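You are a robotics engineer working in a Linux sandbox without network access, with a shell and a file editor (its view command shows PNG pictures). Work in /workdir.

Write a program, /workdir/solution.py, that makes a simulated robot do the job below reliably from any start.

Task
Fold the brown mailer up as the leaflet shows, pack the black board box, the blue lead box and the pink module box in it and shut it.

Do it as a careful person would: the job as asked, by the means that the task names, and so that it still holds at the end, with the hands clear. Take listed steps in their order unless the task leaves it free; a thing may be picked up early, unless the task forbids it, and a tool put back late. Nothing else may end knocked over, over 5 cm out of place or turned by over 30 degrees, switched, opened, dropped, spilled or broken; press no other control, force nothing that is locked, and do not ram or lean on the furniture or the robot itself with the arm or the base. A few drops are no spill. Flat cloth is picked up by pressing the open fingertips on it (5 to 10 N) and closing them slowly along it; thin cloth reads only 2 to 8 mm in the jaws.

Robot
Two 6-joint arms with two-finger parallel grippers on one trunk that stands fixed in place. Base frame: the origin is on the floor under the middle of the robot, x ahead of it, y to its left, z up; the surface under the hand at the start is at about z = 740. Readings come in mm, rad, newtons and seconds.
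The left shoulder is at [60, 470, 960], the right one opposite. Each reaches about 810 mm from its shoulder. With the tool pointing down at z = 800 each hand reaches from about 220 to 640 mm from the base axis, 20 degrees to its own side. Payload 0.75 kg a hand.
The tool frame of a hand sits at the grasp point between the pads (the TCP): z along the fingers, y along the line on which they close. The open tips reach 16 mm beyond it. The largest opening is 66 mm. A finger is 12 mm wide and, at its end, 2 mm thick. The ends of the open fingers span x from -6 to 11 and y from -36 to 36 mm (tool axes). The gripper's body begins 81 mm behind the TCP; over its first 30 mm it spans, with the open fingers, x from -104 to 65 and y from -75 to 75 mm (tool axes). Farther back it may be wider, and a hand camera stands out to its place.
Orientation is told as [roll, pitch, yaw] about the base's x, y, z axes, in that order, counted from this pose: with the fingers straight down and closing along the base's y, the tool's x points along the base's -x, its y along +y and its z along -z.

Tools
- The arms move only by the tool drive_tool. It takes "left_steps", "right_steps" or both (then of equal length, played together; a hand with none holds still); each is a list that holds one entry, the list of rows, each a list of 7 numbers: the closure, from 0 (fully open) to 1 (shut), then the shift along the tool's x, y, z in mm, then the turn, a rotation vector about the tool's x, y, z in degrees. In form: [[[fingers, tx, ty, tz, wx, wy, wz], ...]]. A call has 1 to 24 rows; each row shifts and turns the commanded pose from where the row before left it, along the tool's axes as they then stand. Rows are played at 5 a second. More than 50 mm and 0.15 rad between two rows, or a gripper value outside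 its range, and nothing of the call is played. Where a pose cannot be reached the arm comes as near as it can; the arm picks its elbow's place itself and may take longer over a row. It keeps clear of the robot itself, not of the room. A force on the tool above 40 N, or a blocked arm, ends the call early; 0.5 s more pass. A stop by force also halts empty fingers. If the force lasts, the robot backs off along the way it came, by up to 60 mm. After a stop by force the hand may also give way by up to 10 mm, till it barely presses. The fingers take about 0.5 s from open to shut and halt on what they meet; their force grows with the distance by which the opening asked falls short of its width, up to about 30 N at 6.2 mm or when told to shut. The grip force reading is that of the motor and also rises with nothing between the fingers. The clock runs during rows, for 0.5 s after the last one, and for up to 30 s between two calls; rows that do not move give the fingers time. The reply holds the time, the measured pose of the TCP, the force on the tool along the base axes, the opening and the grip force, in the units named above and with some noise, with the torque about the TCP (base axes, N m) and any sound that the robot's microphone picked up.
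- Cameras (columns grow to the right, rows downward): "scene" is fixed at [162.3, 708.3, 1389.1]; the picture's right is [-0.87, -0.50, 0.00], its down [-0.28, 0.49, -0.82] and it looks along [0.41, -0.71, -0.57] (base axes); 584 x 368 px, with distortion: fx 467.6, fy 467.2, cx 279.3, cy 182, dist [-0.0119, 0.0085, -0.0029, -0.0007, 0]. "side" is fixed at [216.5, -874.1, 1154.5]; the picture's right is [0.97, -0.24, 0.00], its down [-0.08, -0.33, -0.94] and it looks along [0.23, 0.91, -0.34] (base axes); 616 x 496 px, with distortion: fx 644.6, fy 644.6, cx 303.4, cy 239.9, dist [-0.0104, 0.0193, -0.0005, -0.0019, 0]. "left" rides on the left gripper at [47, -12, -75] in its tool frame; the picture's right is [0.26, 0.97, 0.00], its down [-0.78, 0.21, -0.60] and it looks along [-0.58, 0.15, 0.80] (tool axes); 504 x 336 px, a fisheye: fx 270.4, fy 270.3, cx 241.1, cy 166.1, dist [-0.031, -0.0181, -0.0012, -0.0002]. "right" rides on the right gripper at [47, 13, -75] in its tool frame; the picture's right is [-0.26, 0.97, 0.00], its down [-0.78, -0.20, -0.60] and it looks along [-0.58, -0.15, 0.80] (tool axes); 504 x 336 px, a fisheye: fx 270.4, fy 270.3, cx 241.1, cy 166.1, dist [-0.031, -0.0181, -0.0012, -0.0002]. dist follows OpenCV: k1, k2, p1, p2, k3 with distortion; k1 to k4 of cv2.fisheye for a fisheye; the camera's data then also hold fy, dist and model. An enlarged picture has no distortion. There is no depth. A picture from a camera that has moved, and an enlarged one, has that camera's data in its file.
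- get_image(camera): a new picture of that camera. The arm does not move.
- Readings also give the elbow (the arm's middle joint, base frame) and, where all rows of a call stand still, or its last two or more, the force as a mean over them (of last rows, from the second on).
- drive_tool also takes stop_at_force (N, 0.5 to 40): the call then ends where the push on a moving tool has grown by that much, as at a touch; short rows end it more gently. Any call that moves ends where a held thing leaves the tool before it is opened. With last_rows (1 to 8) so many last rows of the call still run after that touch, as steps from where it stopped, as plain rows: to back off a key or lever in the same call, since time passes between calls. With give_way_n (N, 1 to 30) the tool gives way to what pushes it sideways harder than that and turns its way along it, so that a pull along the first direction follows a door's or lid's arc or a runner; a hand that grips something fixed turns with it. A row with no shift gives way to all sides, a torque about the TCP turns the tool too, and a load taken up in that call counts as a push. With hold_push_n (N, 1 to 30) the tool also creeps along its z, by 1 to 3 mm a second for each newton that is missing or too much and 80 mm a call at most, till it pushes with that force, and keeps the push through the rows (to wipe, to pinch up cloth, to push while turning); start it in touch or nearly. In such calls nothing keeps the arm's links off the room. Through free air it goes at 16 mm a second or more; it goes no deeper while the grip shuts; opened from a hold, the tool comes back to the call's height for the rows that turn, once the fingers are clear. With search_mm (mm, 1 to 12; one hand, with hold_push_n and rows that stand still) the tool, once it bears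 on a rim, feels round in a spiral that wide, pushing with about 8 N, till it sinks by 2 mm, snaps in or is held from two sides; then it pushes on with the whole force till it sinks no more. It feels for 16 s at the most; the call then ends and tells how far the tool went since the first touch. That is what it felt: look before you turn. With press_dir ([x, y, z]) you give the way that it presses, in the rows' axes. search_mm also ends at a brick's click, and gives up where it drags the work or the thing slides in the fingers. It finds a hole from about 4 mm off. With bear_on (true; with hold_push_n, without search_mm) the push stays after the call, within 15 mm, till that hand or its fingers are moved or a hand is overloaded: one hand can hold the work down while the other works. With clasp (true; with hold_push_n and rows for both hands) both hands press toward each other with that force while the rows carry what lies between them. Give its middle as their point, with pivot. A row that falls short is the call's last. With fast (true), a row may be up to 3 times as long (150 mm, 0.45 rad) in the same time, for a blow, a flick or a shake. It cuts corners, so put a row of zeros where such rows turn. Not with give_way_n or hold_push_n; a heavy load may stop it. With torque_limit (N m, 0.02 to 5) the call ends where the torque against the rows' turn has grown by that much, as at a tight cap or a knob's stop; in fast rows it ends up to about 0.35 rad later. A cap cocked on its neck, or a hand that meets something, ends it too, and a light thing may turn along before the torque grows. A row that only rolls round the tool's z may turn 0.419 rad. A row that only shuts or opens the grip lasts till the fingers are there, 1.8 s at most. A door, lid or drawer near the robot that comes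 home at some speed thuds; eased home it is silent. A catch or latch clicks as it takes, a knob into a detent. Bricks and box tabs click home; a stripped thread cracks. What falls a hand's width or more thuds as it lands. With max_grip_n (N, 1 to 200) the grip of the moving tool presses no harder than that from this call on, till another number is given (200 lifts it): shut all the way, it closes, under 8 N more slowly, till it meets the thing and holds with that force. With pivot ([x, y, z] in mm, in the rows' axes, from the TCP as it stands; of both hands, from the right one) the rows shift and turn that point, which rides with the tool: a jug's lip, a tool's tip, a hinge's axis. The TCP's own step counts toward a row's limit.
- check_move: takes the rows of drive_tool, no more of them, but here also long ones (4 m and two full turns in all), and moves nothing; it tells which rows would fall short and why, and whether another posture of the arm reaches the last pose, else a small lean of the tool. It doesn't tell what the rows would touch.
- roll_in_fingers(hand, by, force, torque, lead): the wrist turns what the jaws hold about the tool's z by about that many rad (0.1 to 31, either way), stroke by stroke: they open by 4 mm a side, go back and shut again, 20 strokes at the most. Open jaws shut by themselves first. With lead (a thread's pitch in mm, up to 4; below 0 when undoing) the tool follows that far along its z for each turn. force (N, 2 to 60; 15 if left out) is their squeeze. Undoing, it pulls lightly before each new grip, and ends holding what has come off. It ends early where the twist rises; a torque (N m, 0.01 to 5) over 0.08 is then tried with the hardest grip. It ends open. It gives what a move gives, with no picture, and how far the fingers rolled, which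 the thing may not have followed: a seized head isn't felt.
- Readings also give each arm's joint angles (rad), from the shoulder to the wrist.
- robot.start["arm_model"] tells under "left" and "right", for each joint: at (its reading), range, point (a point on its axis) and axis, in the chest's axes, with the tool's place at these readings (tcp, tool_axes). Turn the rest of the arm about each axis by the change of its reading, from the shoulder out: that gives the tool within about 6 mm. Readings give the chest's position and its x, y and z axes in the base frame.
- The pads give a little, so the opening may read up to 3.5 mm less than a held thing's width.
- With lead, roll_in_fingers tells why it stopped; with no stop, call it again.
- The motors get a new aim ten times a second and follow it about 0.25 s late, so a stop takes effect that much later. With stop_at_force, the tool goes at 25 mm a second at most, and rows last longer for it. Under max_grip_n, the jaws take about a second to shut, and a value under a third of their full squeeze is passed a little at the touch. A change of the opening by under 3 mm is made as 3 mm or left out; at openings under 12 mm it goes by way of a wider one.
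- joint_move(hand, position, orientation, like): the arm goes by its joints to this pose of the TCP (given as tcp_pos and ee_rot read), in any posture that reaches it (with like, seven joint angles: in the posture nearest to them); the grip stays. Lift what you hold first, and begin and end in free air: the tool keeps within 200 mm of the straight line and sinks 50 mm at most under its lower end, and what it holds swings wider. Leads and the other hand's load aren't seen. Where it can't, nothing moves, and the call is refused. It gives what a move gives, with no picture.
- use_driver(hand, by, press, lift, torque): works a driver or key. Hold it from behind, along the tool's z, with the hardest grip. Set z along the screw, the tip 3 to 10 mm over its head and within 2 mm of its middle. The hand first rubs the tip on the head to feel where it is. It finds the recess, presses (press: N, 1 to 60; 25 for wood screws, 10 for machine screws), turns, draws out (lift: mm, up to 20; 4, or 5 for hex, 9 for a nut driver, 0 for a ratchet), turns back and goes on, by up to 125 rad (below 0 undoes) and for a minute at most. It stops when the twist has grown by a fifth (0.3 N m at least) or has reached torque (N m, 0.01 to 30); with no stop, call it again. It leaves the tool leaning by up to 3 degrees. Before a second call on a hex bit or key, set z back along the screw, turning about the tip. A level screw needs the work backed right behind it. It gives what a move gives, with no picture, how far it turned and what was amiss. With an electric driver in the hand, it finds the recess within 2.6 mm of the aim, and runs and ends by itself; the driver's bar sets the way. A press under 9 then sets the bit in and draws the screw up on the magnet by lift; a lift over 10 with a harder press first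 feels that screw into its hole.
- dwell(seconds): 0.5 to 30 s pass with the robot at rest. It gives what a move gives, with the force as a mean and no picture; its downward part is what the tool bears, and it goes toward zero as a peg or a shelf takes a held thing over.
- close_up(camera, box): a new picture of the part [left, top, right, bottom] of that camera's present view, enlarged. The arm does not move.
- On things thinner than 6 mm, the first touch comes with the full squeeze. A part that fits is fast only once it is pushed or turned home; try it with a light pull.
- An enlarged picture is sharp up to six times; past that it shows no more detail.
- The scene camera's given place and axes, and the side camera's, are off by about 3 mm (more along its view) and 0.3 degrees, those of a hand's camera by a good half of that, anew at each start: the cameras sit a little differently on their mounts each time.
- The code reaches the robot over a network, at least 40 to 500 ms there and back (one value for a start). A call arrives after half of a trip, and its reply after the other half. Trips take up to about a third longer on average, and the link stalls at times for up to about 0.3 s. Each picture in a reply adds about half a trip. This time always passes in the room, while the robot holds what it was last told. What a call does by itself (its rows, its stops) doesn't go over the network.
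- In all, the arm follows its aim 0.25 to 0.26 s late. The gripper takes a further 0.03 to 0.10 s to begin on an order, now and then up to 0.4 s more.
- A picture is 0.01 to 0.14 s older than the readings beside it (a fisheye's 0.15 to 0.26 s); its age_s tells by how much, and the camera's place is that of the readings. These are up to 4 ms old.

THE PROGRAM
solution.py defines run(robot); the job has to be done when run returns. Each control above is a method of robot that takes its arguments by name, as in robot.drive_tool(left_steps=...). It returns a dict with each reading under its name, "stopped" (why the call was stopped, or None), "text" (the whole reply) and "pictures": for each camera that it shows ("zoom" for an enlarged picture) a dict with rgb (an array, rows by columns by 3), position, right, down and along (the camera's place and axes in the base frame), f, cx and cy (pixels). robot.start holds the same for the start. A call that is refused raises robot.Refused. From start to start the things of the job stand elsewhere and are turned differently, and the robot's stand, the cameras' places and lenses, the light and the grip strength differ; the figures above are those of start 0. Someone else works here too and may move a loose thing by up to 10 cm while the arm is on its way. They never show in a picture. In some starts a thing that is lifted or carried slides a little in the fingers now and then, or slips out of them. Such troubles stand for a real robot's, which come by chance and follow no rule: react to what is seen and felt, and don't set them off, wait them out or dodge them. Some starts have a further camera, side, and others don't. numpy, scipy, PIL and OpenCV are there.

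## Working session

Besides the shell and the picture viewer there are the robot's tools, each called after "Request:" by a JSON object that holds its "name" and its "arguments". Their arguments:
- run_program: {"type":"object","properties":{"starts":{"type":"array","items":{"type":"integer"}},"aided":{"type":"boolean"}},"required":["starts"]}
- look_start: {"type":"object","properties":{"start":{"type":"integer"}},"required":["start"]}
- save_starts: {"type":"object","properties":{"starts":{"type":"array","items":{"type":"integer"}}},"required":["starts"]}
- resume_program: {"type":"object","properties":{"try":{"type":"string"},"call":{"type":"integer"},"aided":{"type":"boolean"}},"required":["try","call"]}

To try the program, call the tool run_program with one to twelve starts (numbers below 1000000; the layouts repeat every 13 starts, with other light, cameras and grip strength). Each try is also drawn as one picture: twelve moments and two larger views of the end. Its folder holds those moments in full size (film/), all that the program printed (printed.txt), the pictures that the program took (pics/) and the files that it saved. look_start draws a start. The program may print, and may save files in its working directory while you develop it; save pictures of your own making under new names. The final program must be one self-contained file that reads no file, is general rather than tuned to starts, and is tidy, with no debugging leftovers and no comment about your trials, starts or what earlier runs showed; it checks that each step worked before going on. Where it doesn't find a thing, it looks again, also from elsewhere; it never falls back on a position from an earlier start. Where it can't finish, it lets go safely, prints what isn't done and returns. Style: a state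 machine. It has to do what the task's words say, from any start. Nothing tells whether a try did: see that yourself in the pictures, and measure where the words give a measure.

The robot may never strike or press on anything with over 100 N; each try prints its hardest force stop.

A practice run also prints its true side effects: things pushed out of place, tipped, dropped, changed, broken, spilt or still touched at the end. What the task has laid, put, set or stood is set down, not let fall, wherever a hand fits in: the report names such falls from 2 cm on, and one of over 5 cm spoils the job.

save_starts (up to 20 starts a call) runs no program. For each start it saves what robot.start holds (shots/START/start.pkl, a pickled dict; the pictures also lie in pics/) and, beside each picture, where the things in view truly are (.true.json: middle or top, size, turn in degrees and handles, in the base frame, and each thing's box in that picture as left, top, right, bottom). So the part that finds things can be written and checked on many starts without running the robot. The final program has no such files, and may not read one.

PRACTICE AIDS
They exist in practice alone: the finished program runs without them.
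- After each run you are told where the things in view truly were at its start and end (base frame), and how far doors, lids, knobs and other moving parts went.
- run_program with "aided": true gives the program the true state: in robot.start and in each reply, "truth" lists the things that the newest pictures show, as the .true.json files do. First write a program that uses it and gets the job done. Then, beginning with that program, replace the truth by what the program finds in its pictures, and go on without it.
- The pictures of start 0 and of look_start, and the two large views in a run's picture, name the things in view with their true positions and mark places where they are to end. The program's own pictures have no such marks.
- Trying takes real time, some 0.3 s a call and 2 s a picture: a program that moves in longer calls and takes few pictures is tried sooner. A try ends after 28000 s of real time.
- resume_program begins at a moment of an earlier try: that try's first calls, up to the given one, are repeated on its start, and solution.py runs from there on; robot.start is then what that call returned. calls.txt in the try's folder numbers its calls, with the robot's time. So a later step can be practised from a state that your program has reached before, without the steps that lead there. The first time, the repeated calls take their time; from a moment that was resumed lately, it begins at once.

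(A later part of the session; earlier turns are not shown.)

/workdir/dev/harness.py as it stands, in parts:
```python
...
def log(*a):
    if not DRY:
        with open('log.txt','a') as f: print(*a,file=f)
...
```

Request:
{"name": "run_program", "arguments": {"starts": [7,10,12], "aided": true}}

```text
start 7: the program ran to its end; ended at 1872 s after 797 calls; force stops 3, the hardest at 48 N; side effects: none; picture: runs/059_start7/film.png
truly, at the start (base frame, mm): brown mailer middle [344.0, -89.0, 741.0], turned -66.0 degrees; black board box middle [668.0, -170.0, 749.0], turned -155.0 degrees; brown mailer inside top [347.0, -87.0, 743.0], turned -66.0 degrees; blue lead box middle [407.0, 272.0, 750.0], turned -6.0 degrees; pink module box middle [327.0, -406.0, 757.0], turned 159.0 degrees; brown mailer right inner wall middle [424.0, -268.0, 741.0], turned to 0.0 degrees (shut 90.0, open 0.0); brown mailer right wall top middle [411.0, -239.0, 741.0], turned to 0.0 degrees (shut 90.0, open 0.0); brown mailer right outer wall middle [398.0, -210.0, 741.0], turned to -0.0 degrees (shut 90.0, open 0.0); brown mailer left back ear middle [370.0, 60.0, 741.0], turned to 0.0 degrees (shut 90.0, open 0.0); brown mailer left wall top middle [276.0, 62.0, 741.0], turned to 0.0 degrees (shut 90.0, open 0.0); brown mailer left outer wall middle [290.0, 32.0, 741.0], turned to -0.0 degrees (shut 90.0, open 0.0); brown mailer left inner wall middle [263.0, 91.0, 741.0], turned to 0.0 degrees (shut 90.0, open 0.0); brown mailer right back ear middle [471.0, -168.0, 741.0], turned to 0.0 degrees (shut 90.0, open 0.0); brown mailer right front ear middle [318.0, -237.0, 741.0], turned to -0.0 degrees (shut 90.0, open 0.0); brown mailer left lid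 wing middle [453.0, 84.0, 741.0], turned to 0.0 degrees (shut 90.0, open 0.0); brown mailer left front ear middle [216.0, -9.0, 741.0], turned to -0.0 degrees (shut 90.0, open 0.0)
truly, at the end (base frame, mm): brown mailer middle [397.0, -54.0, 741.0], turned -82.0 degrees; black board box middle [552.0, -413.0, 749.0], turned -6.0 degrees; brown mailer inside top [401.0, -54.0, 743.0], turned -82.0 degrees; blue lead box middle [440.0, 331.0, 750.0], turned 10.0 degrees; pink module box middle [327.0, -406.0, 757.0], turned 159.0 degrees; brown mailer left wall top middle [377.0, 85.0, 790.0], turned to 15.9 degrees (shut 90.0, open 0.0); brown mailer left inner wall middle [380.0, 62.0, 809.0], turned to 78.7 degrees (shut 90.0, open 0.0); brown mailer left lid wing middle [437.0, 66.0, 855.0], turned to -0.2 degrees (shut 90.0, open 0.0); brown mailer right wall top middle [411.0, -153.0, 799.0], turned to 93.1 degrees (shut 90.0, open 0.0); brown mailer right lid wing middle [470.0, -158.0, 855.0], turned to -3.7 degrees (shut 90.0, open 0.0); brown mailer left outer wall middle [380.0, 66.0, 764.0], turned to 51.9 degrees (shut 90.0, open 0.0); brown mailer left front ear middle [351.0, 41.0, 769.0], turned to 88.8 degrees (shut 90.0, open 0.0); brown mailer right front ear middle [379.0, -158.0, 769.0], turned to 89.5 degrees (shut 90.0, open 0.0); brown mailer right outer wall middle [411.0, -157.0, 771.0], turned to 89.5 degrees (shut 90.0, open 0.0); brown mailer right inner wall middle [410.0, -150.0, 771.0], turned to 86.2 degrees (shut 90.0, open 0.0); brown mailer left back ear middle [414.0, 50.0, 769.0], turned to 88.2 degrees (shut 90.0, open 0.0)
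truly, parts that move: brown mailer right inner wall turns from 90 (shut) to 0 (open) degrees: 0 at the start, 0 to 108.3 on the way, 86.2 at the end; brown mailer right wall top turns from 90 (shut) to 0 (open) degrees: 0 at the start, -0.1 to 97.8 on the way, 93.1 at the end; brown mailer right outer wall turns from 90 (shut) to 0 (open) degrees: -0 at the start, -0.1 to 90.4 on the way, 89.5 at the end; brown mailer left back ear turns from 90 (shut) to 0 (open) degrees: 0 at the start, -68.6 to 152 on the way, 88.2 at the end; brown mailer left wall top turns from 90 (shut) to 0 (open) degrees: 0 at the start, -1.1 to 60.6 on the way, 15.9 at the end; brown mailer left outer wall turns from 90 (shut) to 0 (open) degrees: -0 at the start, -1.3 to 90.5 on the way, 51.9 at the end; brown mailer left inner wall turns from 90 (shut) to 0 (open) degrees: 0 at the start, 0 to 135.3 on the way, 78.7 at the end; brown mailer right back ear turns from 90 (shut) to 0 (open) degrees: 0 at the start, -68.6 to 149.9 on the way, 89.5 at the end
trouble: the black box is not in the fingers
trouble: the black box is not in the fingers
trouble: the black box is not in the fingers
trouble: the arm was stopped: stopped in row 4 (right hand): the force on the tool passed its limit at 48 N (the readings are from after the stop); the commanded pose is now the measured one
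trouble: the arm was stopped: stopped in row 4 (right hand): the force on the tool passed its limit at 44 N (the readings are from after the stop); the commanded pose is now the measured one
trouble: the arm was stopped: stopped in row 5 (right hand): the force on the tool passed its limit at 43 N (the readings are from after the stop); the commanded pose is now the measured one
Not done: the step side_wall left failed. The mailer is not shut and these boxes are not packed: black, blue, pink.
search2 clear_black2 recover2 search3 clear_black3 recover3 search4 clear_black4 side_wall_left2 side_wall_left3 recover4 side_wall_left4 recover5 side_wall_left5 recover6 side_wall_left6 .. side_wall_left6

start 10: the program ran to its end; ended at 1831 s after 674 calls; force stops 4, the hardest at 44 N; side effects: none; picture: runs/059_start10/film.png
truly, at the start (base frame, mm): brown mailer middle [350.0, -101.0, 741.0], turned -54.0 degrees; black board box middle [637.0, -208.0, 749.0], turned 85.0 degrees; brown mailer inside top [353.0, -99.0, 743.0], turned -54.0 degrees; blue lead box middle [385.0, 238.0, 750.0], turned -59.0 degrees; pink module box middle [414.0, -385.0, 757.0], turned -52.0 degrees; brown mailer right front ear middle [355.0, -252.0, 741.0], turned to -0.0 degrees (shut 90.0, open 0.0); brown mailer right wall top middle [446.0, -235.0, 741.0], turned to 0.0 degrees (shut 90.0, open 0.0); brown mailer right outer wall middle [427.0, -209.0, 741.0], turned to -0.0 degrees (shut 90.0, open 0.0); brown mailer right inner wall middle [465.0, -260.0, 741.0], turned to 0.0 degrees (shut 90.0, open 0.0); brown mailer front wall middle [281.0, -151.0, 741.0], turned to 0.0 degrees (shut 90.0, open 0.0); brown mailer right back ear middle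 [491.0, -153.0, 741.0], turned to 0.0 degrees (shut 90.0, open 0.0); brown mailer left wall top middle [253.0, 32.0, 741.0], turned to 0.0 degrees (shut 90.0, open 0.0); brown mailer left outer wall middle [272.0, 6.0, 741.0], turned to -0.0 degrees (shut 90.0, open 0.0); brown mailer left inner wall middle [234.0, 58.0, 741.0], turned to 0.0 degrees (shut 90.0, open 0.0); brown mailer left back ear middle [344.0, 49.0, 741.0], turned to 0.0 degrees (shut 90.0, open 0.0); brown mailer left front ear middle [208.0, -50.0, 741.0], turned to -0.0 degrees (shut 90.0, open 0.0)
truly, at the end (base frame, mm): brown mailer middle [407.0, -23.0, 741.0], turned -91.0 degrees; black board box middle [541.0, -431.0, 749.0], turned -176.0 degrees; brown mailer inside top [411.0, -24.0, 743.0], turned -91.0 degrees; blue lead box middle [390.0, 331.0, 750.0], turned -172.0 degrees; pink module box middle [444.0, -392.0, 757.0], turned -85.0 degrees; brown mailer left lid wing middle [467.0, 89.0, 855.0], turned to 0.1 degrees (shut 90.0, open 0.0); brown mailer left wall top middle [409.0, 77.0, 799.0], turned to 93.4 degrees (shut 90.0, open 0.0); brown mailer right wall top middle [405.0, -124.0, 799.0], turned to 92.5 degrees (shut 90.0, open 0.0); brown mailer right lid wing middle [463.0, -138.0, 855.0], turned to -3.5 degrees (shut 90.0, open 0.0); brown mailer left front ear middle [377.0, 77.0, 769.0], turned to 89.5 degrees (shut 90.0, open 0.0); brown mailer right front ear middle [373.0, -123.0, 769.0], turned to 89.5 degrees (shut 90.0, open 0.0); brown mailer left outer wall middle [409.0, 80.0, 771.0], turned to 89.5 degrees (shut 90.0, open 0.0); brown mailer right outer wall middle [405.0, -127.0, 771.0], turned to 89.5 degrees (shut 90.0, open 0.0); brown mailer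 left inner wall middle [409.0, 73.0, 771.0], turned to 85.9 degrees (shut 90.0, open 0.0); brown mailer right inner wall middle [405.0, -120.0, 771.0], turned to 86.8 degrees (shut 90.0, open 0.0); brown mailer left back ear middle [441.0, 76.0, 769.0], turned to 89.5 degrees (shut 90.0, open 0.0)
truly, parts that move: brown mailer right front ear turns from 90 (shut) to 0 (open) degrees: -0 at the start, -72.1 to 152.3 on the way, 89.5 at the end; brown mailer right wall top turns from 90 (shut) to 0 (open) degrees: 0 at the start, -0.2 to 99.3 on the way, 92.5 at the end; brown mailer right outer wall turns from 90 (shut) to 0 (open) degrees: -0 at the start, -0 to 90.4 on the way, 89.5 at the end; brown mailer right inner wall turns from 90 (shut) to 0 (open) degrees: 0 at the start, 0 to 109.6 on the way, 86.8 at the end; brown mailer front wall turns from 90 (shut) to 0 (open) degrees: 0 at the start, 0 to 160.5 on the way, 89.9 at the end; brown mailer right back ear turns from 90 (shut) to 0 (open) degrees: 0 at the start, -74.7 to 150.9 on the way, 89.5 at the end; brown mailer left wall top turns from 90 (shut) to 0 (open) degrees: 0 at the start, -0.8 to 99.3 on the way, 93.4 at the end; brown mailer left outer wall turns from 90 (shut) to 0 (open) degrees: -0 at the start, -1.2 to 90.5 on the way, 89.5 at the end
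trouble: the arm was stopped: stopped in row 9 (right hand): the held thing left the tool; the commanded pose is now the measured one
trouble: the arm was stopped: stopped in row 4 (left hand): the force on the tool passed its limit at 44 N (the readings are from after the stop); the commanded pose is now the measured one
trouble: the arm was stopped: stopped in row 6 (left hand): the force on the tool passed its limit at 40 N (the readings are from after the stop); the commanded pose is now the measured one
trouble: the arm was stopped: stopped in row 7 (left hand): the force on the tool passed its limit at 42 N (the readings are from after the stop); the commanded pose is now the measured one
trouble: the arm was stopped: stopped in row 7 (left hand): the force on the tool passed its limit at 40 N (the readings are from after the stop); the commanded pose is now the measured one
Not done: the step side_wall left failed. The mailer is not shut and these boxes are not packed: black, blue, pink.
search2 side_wall_right2 side_wall_left2 recover2 side_wall_left3 recover3 side_wall_left4 recover4 side_wall_left5 recover5 side_wall_left6 .. side_wall_left6

start 12: the program ran to its end; ended at 1589 s after 612 calls; force stops 0; side effects: none; picture: runs/059_start12/film.png
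truly, at the start (base frame, mm): brown mailer middle [429.0, -142.0, 741.0], turned -4.0 degrees; black board box middle [290.0, -478.0, 749.0], turned -31.0 degrees; brown mailer inside top [429.0, -138.0, 743.0], turned -4.0 degrees; blue lead box middle [525.0, 289.0, 750.0], turned 37.0 degrees; pink module box middle [280.0, -291.0, 757.0], turned 112.0 degrees; brown mailer left lid wing middle [327.0, 35.0, 741.0], turned to 0.0 degrees (shut 90.0, open 0.0); brown mailer lid middle [440.0, 27.0, 741.0], turned to -0.0 degrees (shut 90.0, open 0.0); brown mailer tuck flap middle [445.0, 107.0, 741.0], turned to -0.0 degrees (shut 90.0, open 0.0); brown mailer left back ear middle [310.0, -50.0, 741.0], turned to 0.0 degrees (shut 90.0, open 0.0); brown mailer back wall middle [435.0, -56.0, 741.0], turned to -0.0 degrees (shut 90.0, open 0.0); brown mailer left front ear middle [299.0, -218.0, 741.0], turned to -0.0 degrees (shut 90.0, open 0.0); brown mailer left outer wall middle [297.0, -134.0, 741.0], turned to -0.0 degrees (shut 90.0, open 0.0); brown mailer right lid wing middle [553.0, 21.0, 741.0], turned to 0.0 degrees (shut 90.0, open 0.0); brown mailer left wall top middle [265.0, -132.0, 741.0], turned to 0.0 degrees (shut 90.0, open 0.0); brown mailer front wall middle [424.0, -227.0, 741.0], turned to 0.0 degrees (shut 90.0, open 0.0); brown mailer left inner wall middle [233.0, -130.0, 741.0], turned to 0.0 degrees (shut 90.0, open 0.0)
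truly, at the end (base frame, mm): brown mailer middle [393.0, -99.0, 741.0], turned -95.0 degrees; black board box middle [290.0, -478.0, 749.0], turned -31.0 degrees; brown mailer inside top [397.0, -99.0, 743.0], turned -95.0 degrees; blue lead box middle [467.0, 341.0, 750.0], turned 12.0 degrees; pink module box middle [403.0, -421.0, 757.0], turned -172.0 degrees; brown mailer right inner wall middle [379.0, -266.0, 789.0], turned to 63.8 degrees (shut 90.0, open 0.0); brown mailer left inner wall middle [410.0, 96.0, 752.0], turned to 0.3 degrees (shut 90.0, open 0.0); brown mailer right wall top middle [379.0, -260.0, 759.0], turned to 5.0 degrees (shut 90.0, open 0.0); brown mailer left wall top middle [408.0, 65.0, 748.0], turned to 0.7 degrees (shut 90.0, open 0.0); brown mailer left lid wing middle [459.0, 9.0, 855.0], turned to -0.1 degrees (shut 90.0, open 0.0); brown mailer left front ear middle [371.0, 9.0, 769.0], turned to 77.1 degrees (shut 90.0, open 0.0); brown mailer left outer wall middle [405.0, 33.0, 745.0], turned to 6.3 degrees (shut 90.0, open 0.0); brown mailer right front ear middle [353.0, -197.0, 769.0], turned to 86.5 degrees (shut 90.0, open 0.0); brown mailer right outer wall middle [382.0, -230.0, 750.0], turned to 16.5 degrees (shut 90.0, open 0.0); brown mailer right lid wing middle [454.0, -212.0, 855.0], turned to -41.5 degrees (shut 90.0, open 0.0); brown mailer left back ear middle [435.0, 5.0, 769.0], turned to 72.5 degrees (shut 90.0, open 0.0)
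truly, parts that move: brown mailer left lid wing turns from 90 (shut) to 0 (open) degrees: 0 at the start, -0.2 to 0.3 on the way, -0.1 at the end; brown mailer lid turns from 90 (shut) to 0 (open) degrees: -0 at the start, -10.9 to 16.4 on the way, -0.6 at the end; brown mailer tuck flap turns from 90 (shut) to 0 (open) degrees: -0 at the start, -0.1 to 0.1 on the way, 0.1 at the end; brown mailer left back ear turns from 90 (shut) to 0 (open) degrees: 0 at the start, -69.6 to 149.6 on the way, 72.5 at the end; brown mailer back wall turns from 90 (shut) to 0 (open) degrees: -0 at the start, -0.1 to 159.4 on the way, 90.6 at the end; brown mailer left front ear turns from 90 (shut) to 0 (open) degrees: -0 at the start, -51.2 to 158.3 on the way, 77.1 at the end; brown mailer left outer wall turns from 90 (shut) to 0 (open) degrees: -0 at the start, -0.9 to 12.4 on the way, 6.3 at the end; brown mailer right lid wing turns from 90 (shut) to 0 (open) degrees: 0 at the start, -78.6 to 81.3 on the way, -41.5 at the end
trouble: the side wall has not come up
trouble: the side wall has not come up
trouble: the side wall has not come up
Not done: the step side_wall right failed. The mailer is not shut and these boxes are not packed: black, blue, pink.
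side_wall_right2 side_wall_right3 side_wall_right4 recover2 side_wall_right5 recover3 side_wall_right6 .. side_wall_right6
```

```bash
cd /workdir; f(){ grep -v "^     [0-9]\|^      l \|   find\|^table\|lower\|^     down" $1/log.txt | cut -c1-165; }; f runs/059_start7 | awk '/MARK clear_black1/{p=1} /MARK side_wall_left3/{p=0} p'
```

```text
MARK clear_black1 61 t=70
hover black 110 ('true', [610.0, -240.0, 749.0], -155.0, 0)
hover black 33.0 ('true', [610.0, -240.0, 749.0], -155.0, 0)
     picked r [ 174.5 -246.2    3.4] lag [-0.5  1.9 -1.6] F [0.5 0.4 0.9] gap 53.9
TROUBLE the black box is not in the fingers ['do_clear', 'pick', 'check_grip']
MARK recover1 84 t=105
LOOK 98 348 -93 23.5 err 4.1 -3.6 -0.5 |
MARK search2 98 t=124
MARK clear_black2 103 t=131
hover black 110 ('true', [605.0, -239.0, 749.0], -153.0, 0)
hover black 33.0 ('true', [605.0, -239.0, 749.0], -153.0, 0)
     picked r [ 173.7 -246.6    8.6] lag [ 1.5 -0.5  3.6] F [-1.3  0.6 -0.3] gap 53.8
TROUBLE the black box is not in the fingers ['do_clear', 'pick', 'check_grip']
MARK recover2 125 t=158
LOOK 139 348 -92 23.5 err 4.1 -3.5 -0.5 |
MARK search3 139 t=175
MARK clear_black3 144 t=181
hover black 110 ('true', [608.0, -240.0, 749.0], -153.0, 0)
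hover black 33.0 ('true', [608.0, -240.0, 749.0], -153.0, 0)
     picked r [ 173.5 -249.7    7. ] lag [-0.7 -2.3  2. ] F [0.5 0.1 0.2] gap 53.9
TROUBLE the black box is not in the fingers ['do_clear', 'pick', 'check_grip']
MARK recover3 169 t=210
LOOK 183 348 -92 23.5 err 4.1 -3.4 -0.5 |
MARK search4 183 t=227
MARK clear_black4 188 t=232
hover black 110 ('true', [612.0, -242.0, 749.0], -152.0, 0)
hover black 33.0 ('true', [612.0, -242.0, 749.0], -152.0, 0)
     picked r [ 178.7 -251.7    5.7] lag [ 1.1 -1.1  0.7] F [-4.2  0.2  2.2] gap 53.4
LOOK 228 348 -92 23.5 err 4.1 -3.5 -0.5 |
MARK centre_3301 228 t=283
LOOK 242 334 -34 4.1 err 5.1 -3.9 -0.9 |
MARK centre_3302 242 t=302
LOOK 256 332 -22 0.6 err 4.8 -3.7 -0.4 |
MARK handle1 256 t=321
     met 0.7 r [ 176.4 -140.7   -0.2] lag [-0.9  0.2  0.4] F [ -5.1 -15.1   7.7] gap 65.9
LOOK 280 332 -23 0.5 err 5.4 -3.9 -0.5 RW=36(36) |
MARK back_wall1 280 t=372
     wing r [ 180.6 -109.1   15. ] lag [-1.4  2.3 -0.8] F [-1.3 -2.   1.8] gap 1.8
LOOK 302 334 -23 0.5 err 5.6 -4.1 -0.5 front=19(20) | RW=40
     ridge l [-1.4 26.3 38.4] lag [ 0.3 -3.7  7.7] F [ 5.3  1.2 19.3] gap 0.0
LOOK 333 335 -25 -0.9 err 5.2 -3.4 -0.9 front=20(21) back=89(144) lid=1(1) LBE=-39(-39) LW=-0(0) RBE=-39(-39) RW=-5(-5) |
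MARK centre_3981 333 t=520
LOOK 347 393 -20 -0.3 err 4.8 -4.4 -0.3 |
MARK front_wall1 347 t=556
     top r [-22.   30.8  21.1] lag [-6.9 -2.1 -2.9] F [-4.2 -6.6 21.5] gap 38.4
LOOK 377 405 -25 4.3 err 4.6 -3.8 -0.7 front=95(94) back=89(89) LFE=-35(-35) RFE=-35(-35) |
MARK centre_3982 377 t=649
LOOK 391 401 -21 0.4 err 5.4 -3.9 -0.6 |
MARK ears_right1 391 t=680
LOOK 427 402 -22 0.4 err 4.4 -4.0 -0.6 front=90(89) back=88(89) RFE=89(91) RBE=91(90) |
MARK ears_left1 427 t=783
LOOK 462 404 -20 0.3 err 4.7 -3.7 -0.7 front=89(88) back=87(88) LFE=95(94) LBE=92(91) |
MARK side_wall_right1 462 t=894
     met 0.1 r [  -2.6 -224.1    0.4] lag [-1.5  0.9  1.5] F [ -2.6 -10.1   6.9] gap 65.9
LOOK 484 404 -20 0.5 err 4.8 -3.9 -0.5 RO=1(0) RR=-12(0) RI=27(15) |
LOOK 499 404 -20 0.5 err 4.9 -3.8 -0.5 RO=52(90) RR=15(21) RI=28(22) |
     pinch r [ -7.5 -99.   24.6] lag [2.1 0.7 1.5] F [ 2.7  3.6 -1.5] gap 8.8
   ! 507 ['heard: click, click']
     slid r [ -8.4 -99.8   9.4] lag [ 1.2 -0.  -0.7] F [2.6 4.8 7.8] gap 10.1
     seat r [ -3.3 -85.4  64. ] lag [1.7 0.6 3. ] F [-2.1 -2.7 17.7] gap 0.0
LOOK 524 405 -22 0.5 err 5.3 -4.5 -0.5 RO=89(90) RR=100(94) RI=87(86) front=89(88) back=87(88) |
MARK side_wall_left1 524 t=1090
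     met -0.1 l [ -3.  225.   -0.5] lag [-2.   0.   0.7] F [-6.3 14.6  8.7] gap 65.9
LOOK 548 405 -23 0.2 err 4.2 -4.6 -0.8 LO=0(0) LR=2(-0) LI=18(20) | RR=94
LOOK 564 406 -23 0.1 err 4.6 -4.9 -0.9 LO=51(52) LR=3(2) LI=38(40) | RR=94
     pinch l [ -5.1 100.9  17.3] lag [ 4.4  1.2 -5.7] F [ 2.4 -2.5 -2.5] gap 8.5
     slid l [ -6.9 100.9   5.7] lag [ 2.7  1.2 -4.4] F [ 1.6 -0.4  7.9] gap 9.8
     pinch l [-3.6 99.5 20.8] lag [ 6.  -0.2 -2.3] F [ 5.  -4.2  0.6] gap 8.6
     slid l [-2.6 99.5 21. ] lag [ 7.  -0.2 10.9] F [-2.7  6.1 23.8] gap 9.0
     pinch l [-4.5 98.1 23.5] lag [ 5.1 -1.6  0.5] F [ 2.9 -2.7 -0.5] gap 8.6
     slid l [-3.7 99.3 20.9] lag [ 5.8 -0.4 10.9] F [-3.8  7.4 25. ] gap 9.0
     pinch l [-3.3 97.4 24.7] lag [ 6.3 -2.3  1.7] F [ 3.9 -2.2 -0.1] gap 8.6
     slid l [-3.3 98.1 23.3] lag [ 6.3 -1.7 13.2] F [-3.2  6.3 24.6] gap 9.0
     seat l [-6.6 81.9 68.7] lag [-1.6 -4.1  7.7] F [-5.1  3.6 18.8] gap 0.0
LOOK 604 410 -25 -0.5 err 4.6 -4.7 -0.5 LO=53(52) LR=4(33) LI=107(78) front=90(89) back=88(89) | RR=93
MARK side_wall_left2 604 t=1333
     pinch l [-14.6  89.9  17.7] lag [-5.  -9.8 -5.4] F [  5.5 -13.1  -9.8] gap 42.2
   ! 621 ['stopped in row 16 (left hand): the held thing left the tool; the commanded pose is now the measured one']
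     slid l [-18.9  95.9   1.9] lag [-9.3 -3.9 -8.1] F [ 4.4 -9.9  0.1] gap 31.8
     pinch l [-17.5  91.5  15.9] lag [-7.9 -8.2 -7.1] F [  5.8 -12.6  -4.2] gap 40.5
   ! 625 ['stopped in row 13 (left hand): the held thing left the tool; the commanded pose is now the measured one']
     slid l [-19.6  97.5   2.9] lag [-10.   -2.2  -7.2] F [ 0.2 -3.6  0.6] gap 30.1
     pinch l [-17.4  93.   15.7] lag [-7.8 -6.7 -7.4] F [  5.3 -14.4  -4.2] gap 40.3
   ! 629 ['stopped in row 14 (left hand): the held thing left the tool; the commanded pose is now the measured one']
     slid l [-20.2  99.7   3.5] lag [-10.6  -0.   -6.5] F [-1.4 -2.3  0.4] gap 26.2
     pinch l [-16.9  93.4  16.4] lag [-7.3 -6.3 -6.6] F [  6.5 -13.7  -3.7] gap 41.3
   ! 633 ['stopped in row 16 (left hand): the held thing left the tool; the commanded pose is now the measured one']
     slid l [-19.6  97.6   3.2] lag [-10.   -2.1  -6.9] F [-0.3 -5.4 -5.1] gap 30.7
     seat l [-3.9 88.9 62.8] lag [1.1 2.9 1.8] F [-2.1  1.9 15.2] gap 0.0
LOOK 652 404 -20 1.5 err 5.0 -4.2 -0.5 LO=44(44) LR=-2(19) LI=98(79) front=90(90) back=89(89) | LFE=90 RR=93
```

```bash
cd /workdir; cat > dev/lg.sh <<'E'
#!/bin/bash
# lg.sh run from to
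grep -v "^     [0-9]\|^      l \|   find\|^table\|lower\|^     down" /workdir/runs/$1/log.txt | awk -v a="MARK $2" -v b="MARK ${3:-zzz}" 'index($0,a){p=1} index($0,b){p=0} p' | sed 's/; the commanded pose is now the measured one//; s/ (the readings are from.*//' | cut -c1-${W:-150}
E
chmod +x dev/lg.sh; dev/lg.sh 059_start10 clear side_wall_left3 | grep -v "pinch\|slid\|hover"; echo; dev/lg.sh 059_start12 centre_3301 side_wall_right4 | grep -v "pinch\|slid\|hover"
```

```text
MARK clear_pink1 32 t=42
     picked r [-115.  -262.    17.1] lag [-0.2 -0.1 -0.9] F [ 0.4 -0.3  2.1] gap 41.2
   ! 48 ['stopped in row 9 (right hand): the held thing left the tool']
TROUBLE the arm was stopped: stopped in row 9 (right hand): the held thing left the tool ['do_clear', 'park', 'carry', 'move', 'play']
MARK recover1 48 t=74
LOOK 61 357 -104 35.7 err 6.8 -2.6 -0.3 |
MARK search2 61 t=92
MARK clear_blue1 66 t=99
     picked l [227.  261.5   5.2] lag [-1.7  0.8  0.2] F [ 0.7  0.4 -0.4] gap 44.6
MARK clear_black1 94 t=149
     picked r [  76.9 -279.3    5. ] lag [-0.4 -0.7  0. ] F [ 3.9 -1.3  0. ] gap 49.2
LOOK 141 357 -104 35.7 err 6.9 -2.6 -0.3 |
MARK centre_3301 141 t=222
LOOK 155 332 -31 4.2 err 7.9 -1.6 -0.8 |
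MARK centre_3302 155 t=248
LOOK 167 332 -22 1.0 err 7.7 -1.9 0.0 |
MARK handle1 167 t=268
     met -0.2 r [ 176.5 -143.2    1.3] lag [-0.5 -2.3  3. ] F [ -4.4 -13.5  13. ] gap 65.9
LOOK 190 334 -24 1.0 err 7.9 -1.7 0.0 RW=35(35) |
MARK back_wall1 190 t=325
     wing r [ 182.2 -111.    14.9] lag [ 0.2  0.6 -0.6] F [-5.7 -3.1  3. ] gap 1.7
LOOK 211 336 -23 0.4 err 7.9 -2.5 -0.6 front=20(20) | RW=40
     ridge l [-0.1 30.7 36.2] lag [1.6 0.7 5.5] F [ 5.5  2.9 20.1] gap 0.0
LOOK 238 340 -26 -1.3 err 7.9 -2.3 -0.3 front=21(20) back=92(146) lid=0(1) LBE=-43(-43) LW=-0(0) RBE=-43(-43) RW=-5(-5) |
MARK centre_3981 238 t=485
LOOK 252 393 -19 -0.2 err 7.5 -2.3 -0.2 |
MARK front_wall1 252 t=526
     top r [-23.8  28.8  18.8] lag [-8.7 -4.  -5.3] F [ -7.3 -11.7  24.1] gap 40.3
LOOK 280 405 -22 4.7 err 8.4 -2.0 -0.3 front=96(96) back=91(91) LFE=-41(-41) RFE=-40(-41) |
MARK centre_3982 280 t=626
LOOK 294 402 -22 1.0 err 8.2 -2.1 -0.0 |
MARK ears_right1 294 t=654
LOOK 329 403 -23 0.9 err 8.1 -1.9 -0.1 front=91(91) back=89(89) RFE=91(91) RBE=91(90) |
MARK ears_left1 329 t=767
LOOK 364 404 -22 0.9 err 7.4 -2.0 -0.1 front=90(90) back=88(88) LFE=92(92) LBE=91(89) |
MARK side_wall_right1 364 t=887
     met 0.4 r [  -0.  -233.6    1. ] lag [ 0.8 -8.6  1.3] F [ -7.9 -18.9  18.8] gap 66.1
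LOOK 388 405 -24 0.7 err 7.4 -2.8 -0.3 RO=-0(0) RR=12(7) RI=-1(4) |
LOOK 404 405 -23 0.6 err 7.4 -2.4 -0.4 RO=51(90) RR=39(39) RI=6(7) |
   ! 414 ['heard: click, click']
     seat r [ -3.9 -86.1  65.8] lag [ 1.1 -0.1  4.8] F [-3.7 -2.6 20.1] gap 0.0
LOOK 434 406 -25 0.9 err 7.3 -2.9 -0.1 RO=89(90) RR=100(93) RI=0(87) front=90(90) back=88(88) |
MARK side_wall_right2 434 t=1119
     seat r [ -5.  -83.9  64.5] lag [-0.   2.1  3.5] F [-4.4 -4.3 18.4] gap 0.0
LOOK 477 407 -27 0.6 err 7.3 -2.6 -0.4 RO=89(90) RR=102(93) RI=85(86) front=89(90) back=89(89) |
MARK side_wall_left1 477 t=1274
     met 1.5 l [ -0.3 236.1   1.3] lag [ 0.9 11.   0.2] F [-10.5  21.9  21.3] gap 66.1
LOOK 501 407 -26 0.6 err 7.9 -2.1 -0.4 LO=2(1) LR=-17(7) LI=31(6) | RR=93
LOOK 516 407 -27 0.5 err 7.7 -3.0 -0.5 LO=50(50) LR=50(39) LI=-5(8) | RR=93
   ! 527 ['heard: click, click']
     seat l [-4.7 85.7 65.3] lag [ 0.3 -0.3  4.3] F [-7.   5.1 24.2] gap 0.0
LOOK 547 409 -26 0.5 err 7.5 -2.2 -0.5 LO=90(90) LR=104(93) LI=34(87) front=89(90) back=89(89) | RR=93
MARK side_wall_left2 547 t=1506
   ! 560 ['stops so far: 1, the hardest at 44 N', 'stopped in row 4 (left hand): the force on the tool passed its limit at 44 N
TROUBLE the arm was stopped: stopped in row 4 (left hand): the force on the tool passed its limit at 44 N
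MARK recover2 560 t=1553
   ! 561 ['stops so far: 1, the hardest at 44 N']
   ! 562 ['stops so far: 1, the hardest at 44 N']
   ! 563 ['stops so far: 1, the hardest at 44 N']
   ! 564 ['stops so far: 1, the hardest at 44 N']
   ! 565 ['stops so far: 1, the hardest at 44 N']
   ! 566 ['stops so far: 1, the hardest at 44 N']
   ! 567 ['stops so far: 1, the hardest at 44 N']
   ! 568 ['stops so far: 1, the hardest at 44 N']
   ! 569 ['stops so far: 1, the hardest at 44 N']
   ! 570 ['stops so far: 1, the hardest at 44 N']
   ! 573 ['stops so far: 1, the hardest at 44 N']
LOOK 577 411 -25 0.3 err 7.3 -2.2 -0.7 LO=90(90) LR=109(93) LI=30(86) | RR=93

MARK centre_3301 95 t=131
LOOK 110 357 -61 61.2 err -4.0 0.5 0.2 |
MARK centre_3302 110 t=156
LOOK 124 335 -35 26.7 err -4.3 0.5 -0.3 |
MARK centre_3303 124 t=183
LOOK 137 331 -22 6.7 err -4.8 0.9 -0.3 |
MARK centre_3304 137 t=204
LOOK 151 329 -19 1.8 err -4.3 0.4 -0.2 |
MARK handle1 151 t=226
     met 0.5 r [ 175.5 -138.1    0.1] lag [-1.8  2.8  1.1] F [ -5.9 -13.1   8.3] gap 66.0
LOOK 176 330 -18 2.1 err -5.2 1.1 0.1 RW=36(36) |
MARK back_wall1 176 t=283
     wing r [ 182.  -109.3   14.3] lag [-0.   2.1 -1.4] F [-4.3 -1.6  3.5] gap 1.9
LOOK 198 334 -18 0.9 err -3.7 0.5 -0.1 front=18(20) | RW=40
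     ridge l [-1.5 28.4 36.3] lag [ 0.2 -1.6  5.6] F [ 6.8 -2.  17. ] gap 0.0
LOOK 229 333 -18 1.9 err -4.1 1.0 -0.1 front=19(20) back=91(144) lid=1(0) LBE=-40(-39) LW=0(0) RBE=-40(-39) RW=-5(-5) |
MARK centre_3981 229 t=442
LOOK 243 383 -20 0.5 err -4.3 1.6 0.5 |
MARK centre_3982 243 t=485
LOOK 257 397 -19 0.8 err -4.3 1.6 -0.2 |
MARK front_wall1 257 t=505
     top r [-19.9  32.9  20.3] lag [-4.8 -0.1 -3.8] F [-4.6 -6.3 22.6] gap 38.8
LOOK 287 413 -19 7.5 err -4.7 1.7 0.5 front=92(92) back=90(90) LFE=-26(-27) RFE=-26(-27) |
MARK centre_3983 287 t=604
LOOK 301 406 -20 3.2 err -4.6 1.7 0.2 |
MARK ears_right1 301 t=635
LOOK 337 405 -18 3.2 err -4.8 1.7 0.2 front=88(88) back=88(89) RFE=88(87) RBE=92(90) |
MARK ears_left1 337 t=745
LOOK 370 407 -17 3.2 err -5.1 1.4 0.2 front=87(87) back=88(88) LFE=95(95) LBE=91(89) |
MARK side_wall_right1 370 t=860
     met 0.7 r [  -2.  -222.2    0.3] lag [-1.6  2.8  0.7] F [-3.  -9.7  3.2] gap 66.0
LOOK 393 407 -15 3.5 err -4.8 1.3 0.5 RO=0(-0) RR=-6(0) RI=24(19) |
LOOK 409 408 -15 3.4 err -4.5 0.9 0.4 RO=50(90) RR=14(6) RI=31(38) |
   ! 416 ['stopped in row 10 (right hand): the held thing left the tool']
   ! 431 ['stopped in row 9 (right hand): the held thing left the tool']
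     seat r [  -3.3 -103.8   43.6] lag [  1.7 -17.8 -17.4] F [-0.8 -4.   3.9] gap 0.0
LOOK 450 390 -91 -3.1 err 1.0 -2.9 2.9 RO=31(20) RR=51(6) RI=193(64) front=63(78) back=73(73) | LBE=53 LFE=77 RBE=73 RFE=70 RW=-42
MARK side_wall_right2 450 t=1112
     seat r [-10.2 -91.5  48.7] lag [ -5.2  -5.5 -12.3] F [-1.2 -0.7  1. ] gap 0.0
LOOK 491 384 -87 -5.4 err -4.9 1.2 0.6 RO=9(11) RR=24(5) RI=48(64) front=91(91) back=90(91) | LBE=72 LFE=77 LO=6 RBE=87 RW=-42
MARK side_wall_right3 491 t=1255
LOOK 513 386 -89 -5.4 err -4.8 1.0 0.6 RO=5(11) RR=58(5) RI=13(63) | LBE=72 LFE=77 LO=6 RBE=87 RW=-42
TROUBLE the side wall has not come up ['do_side_wall']
MARK recover1 513 t=1326
LOOK 530 387 -90 -5.3 err -4.1 1.0 -0.3 RO=7(12) RR=52(5) RI=18(63) | LBE=72 LFE=77 LO=6 RBE=87 RW=-42
```

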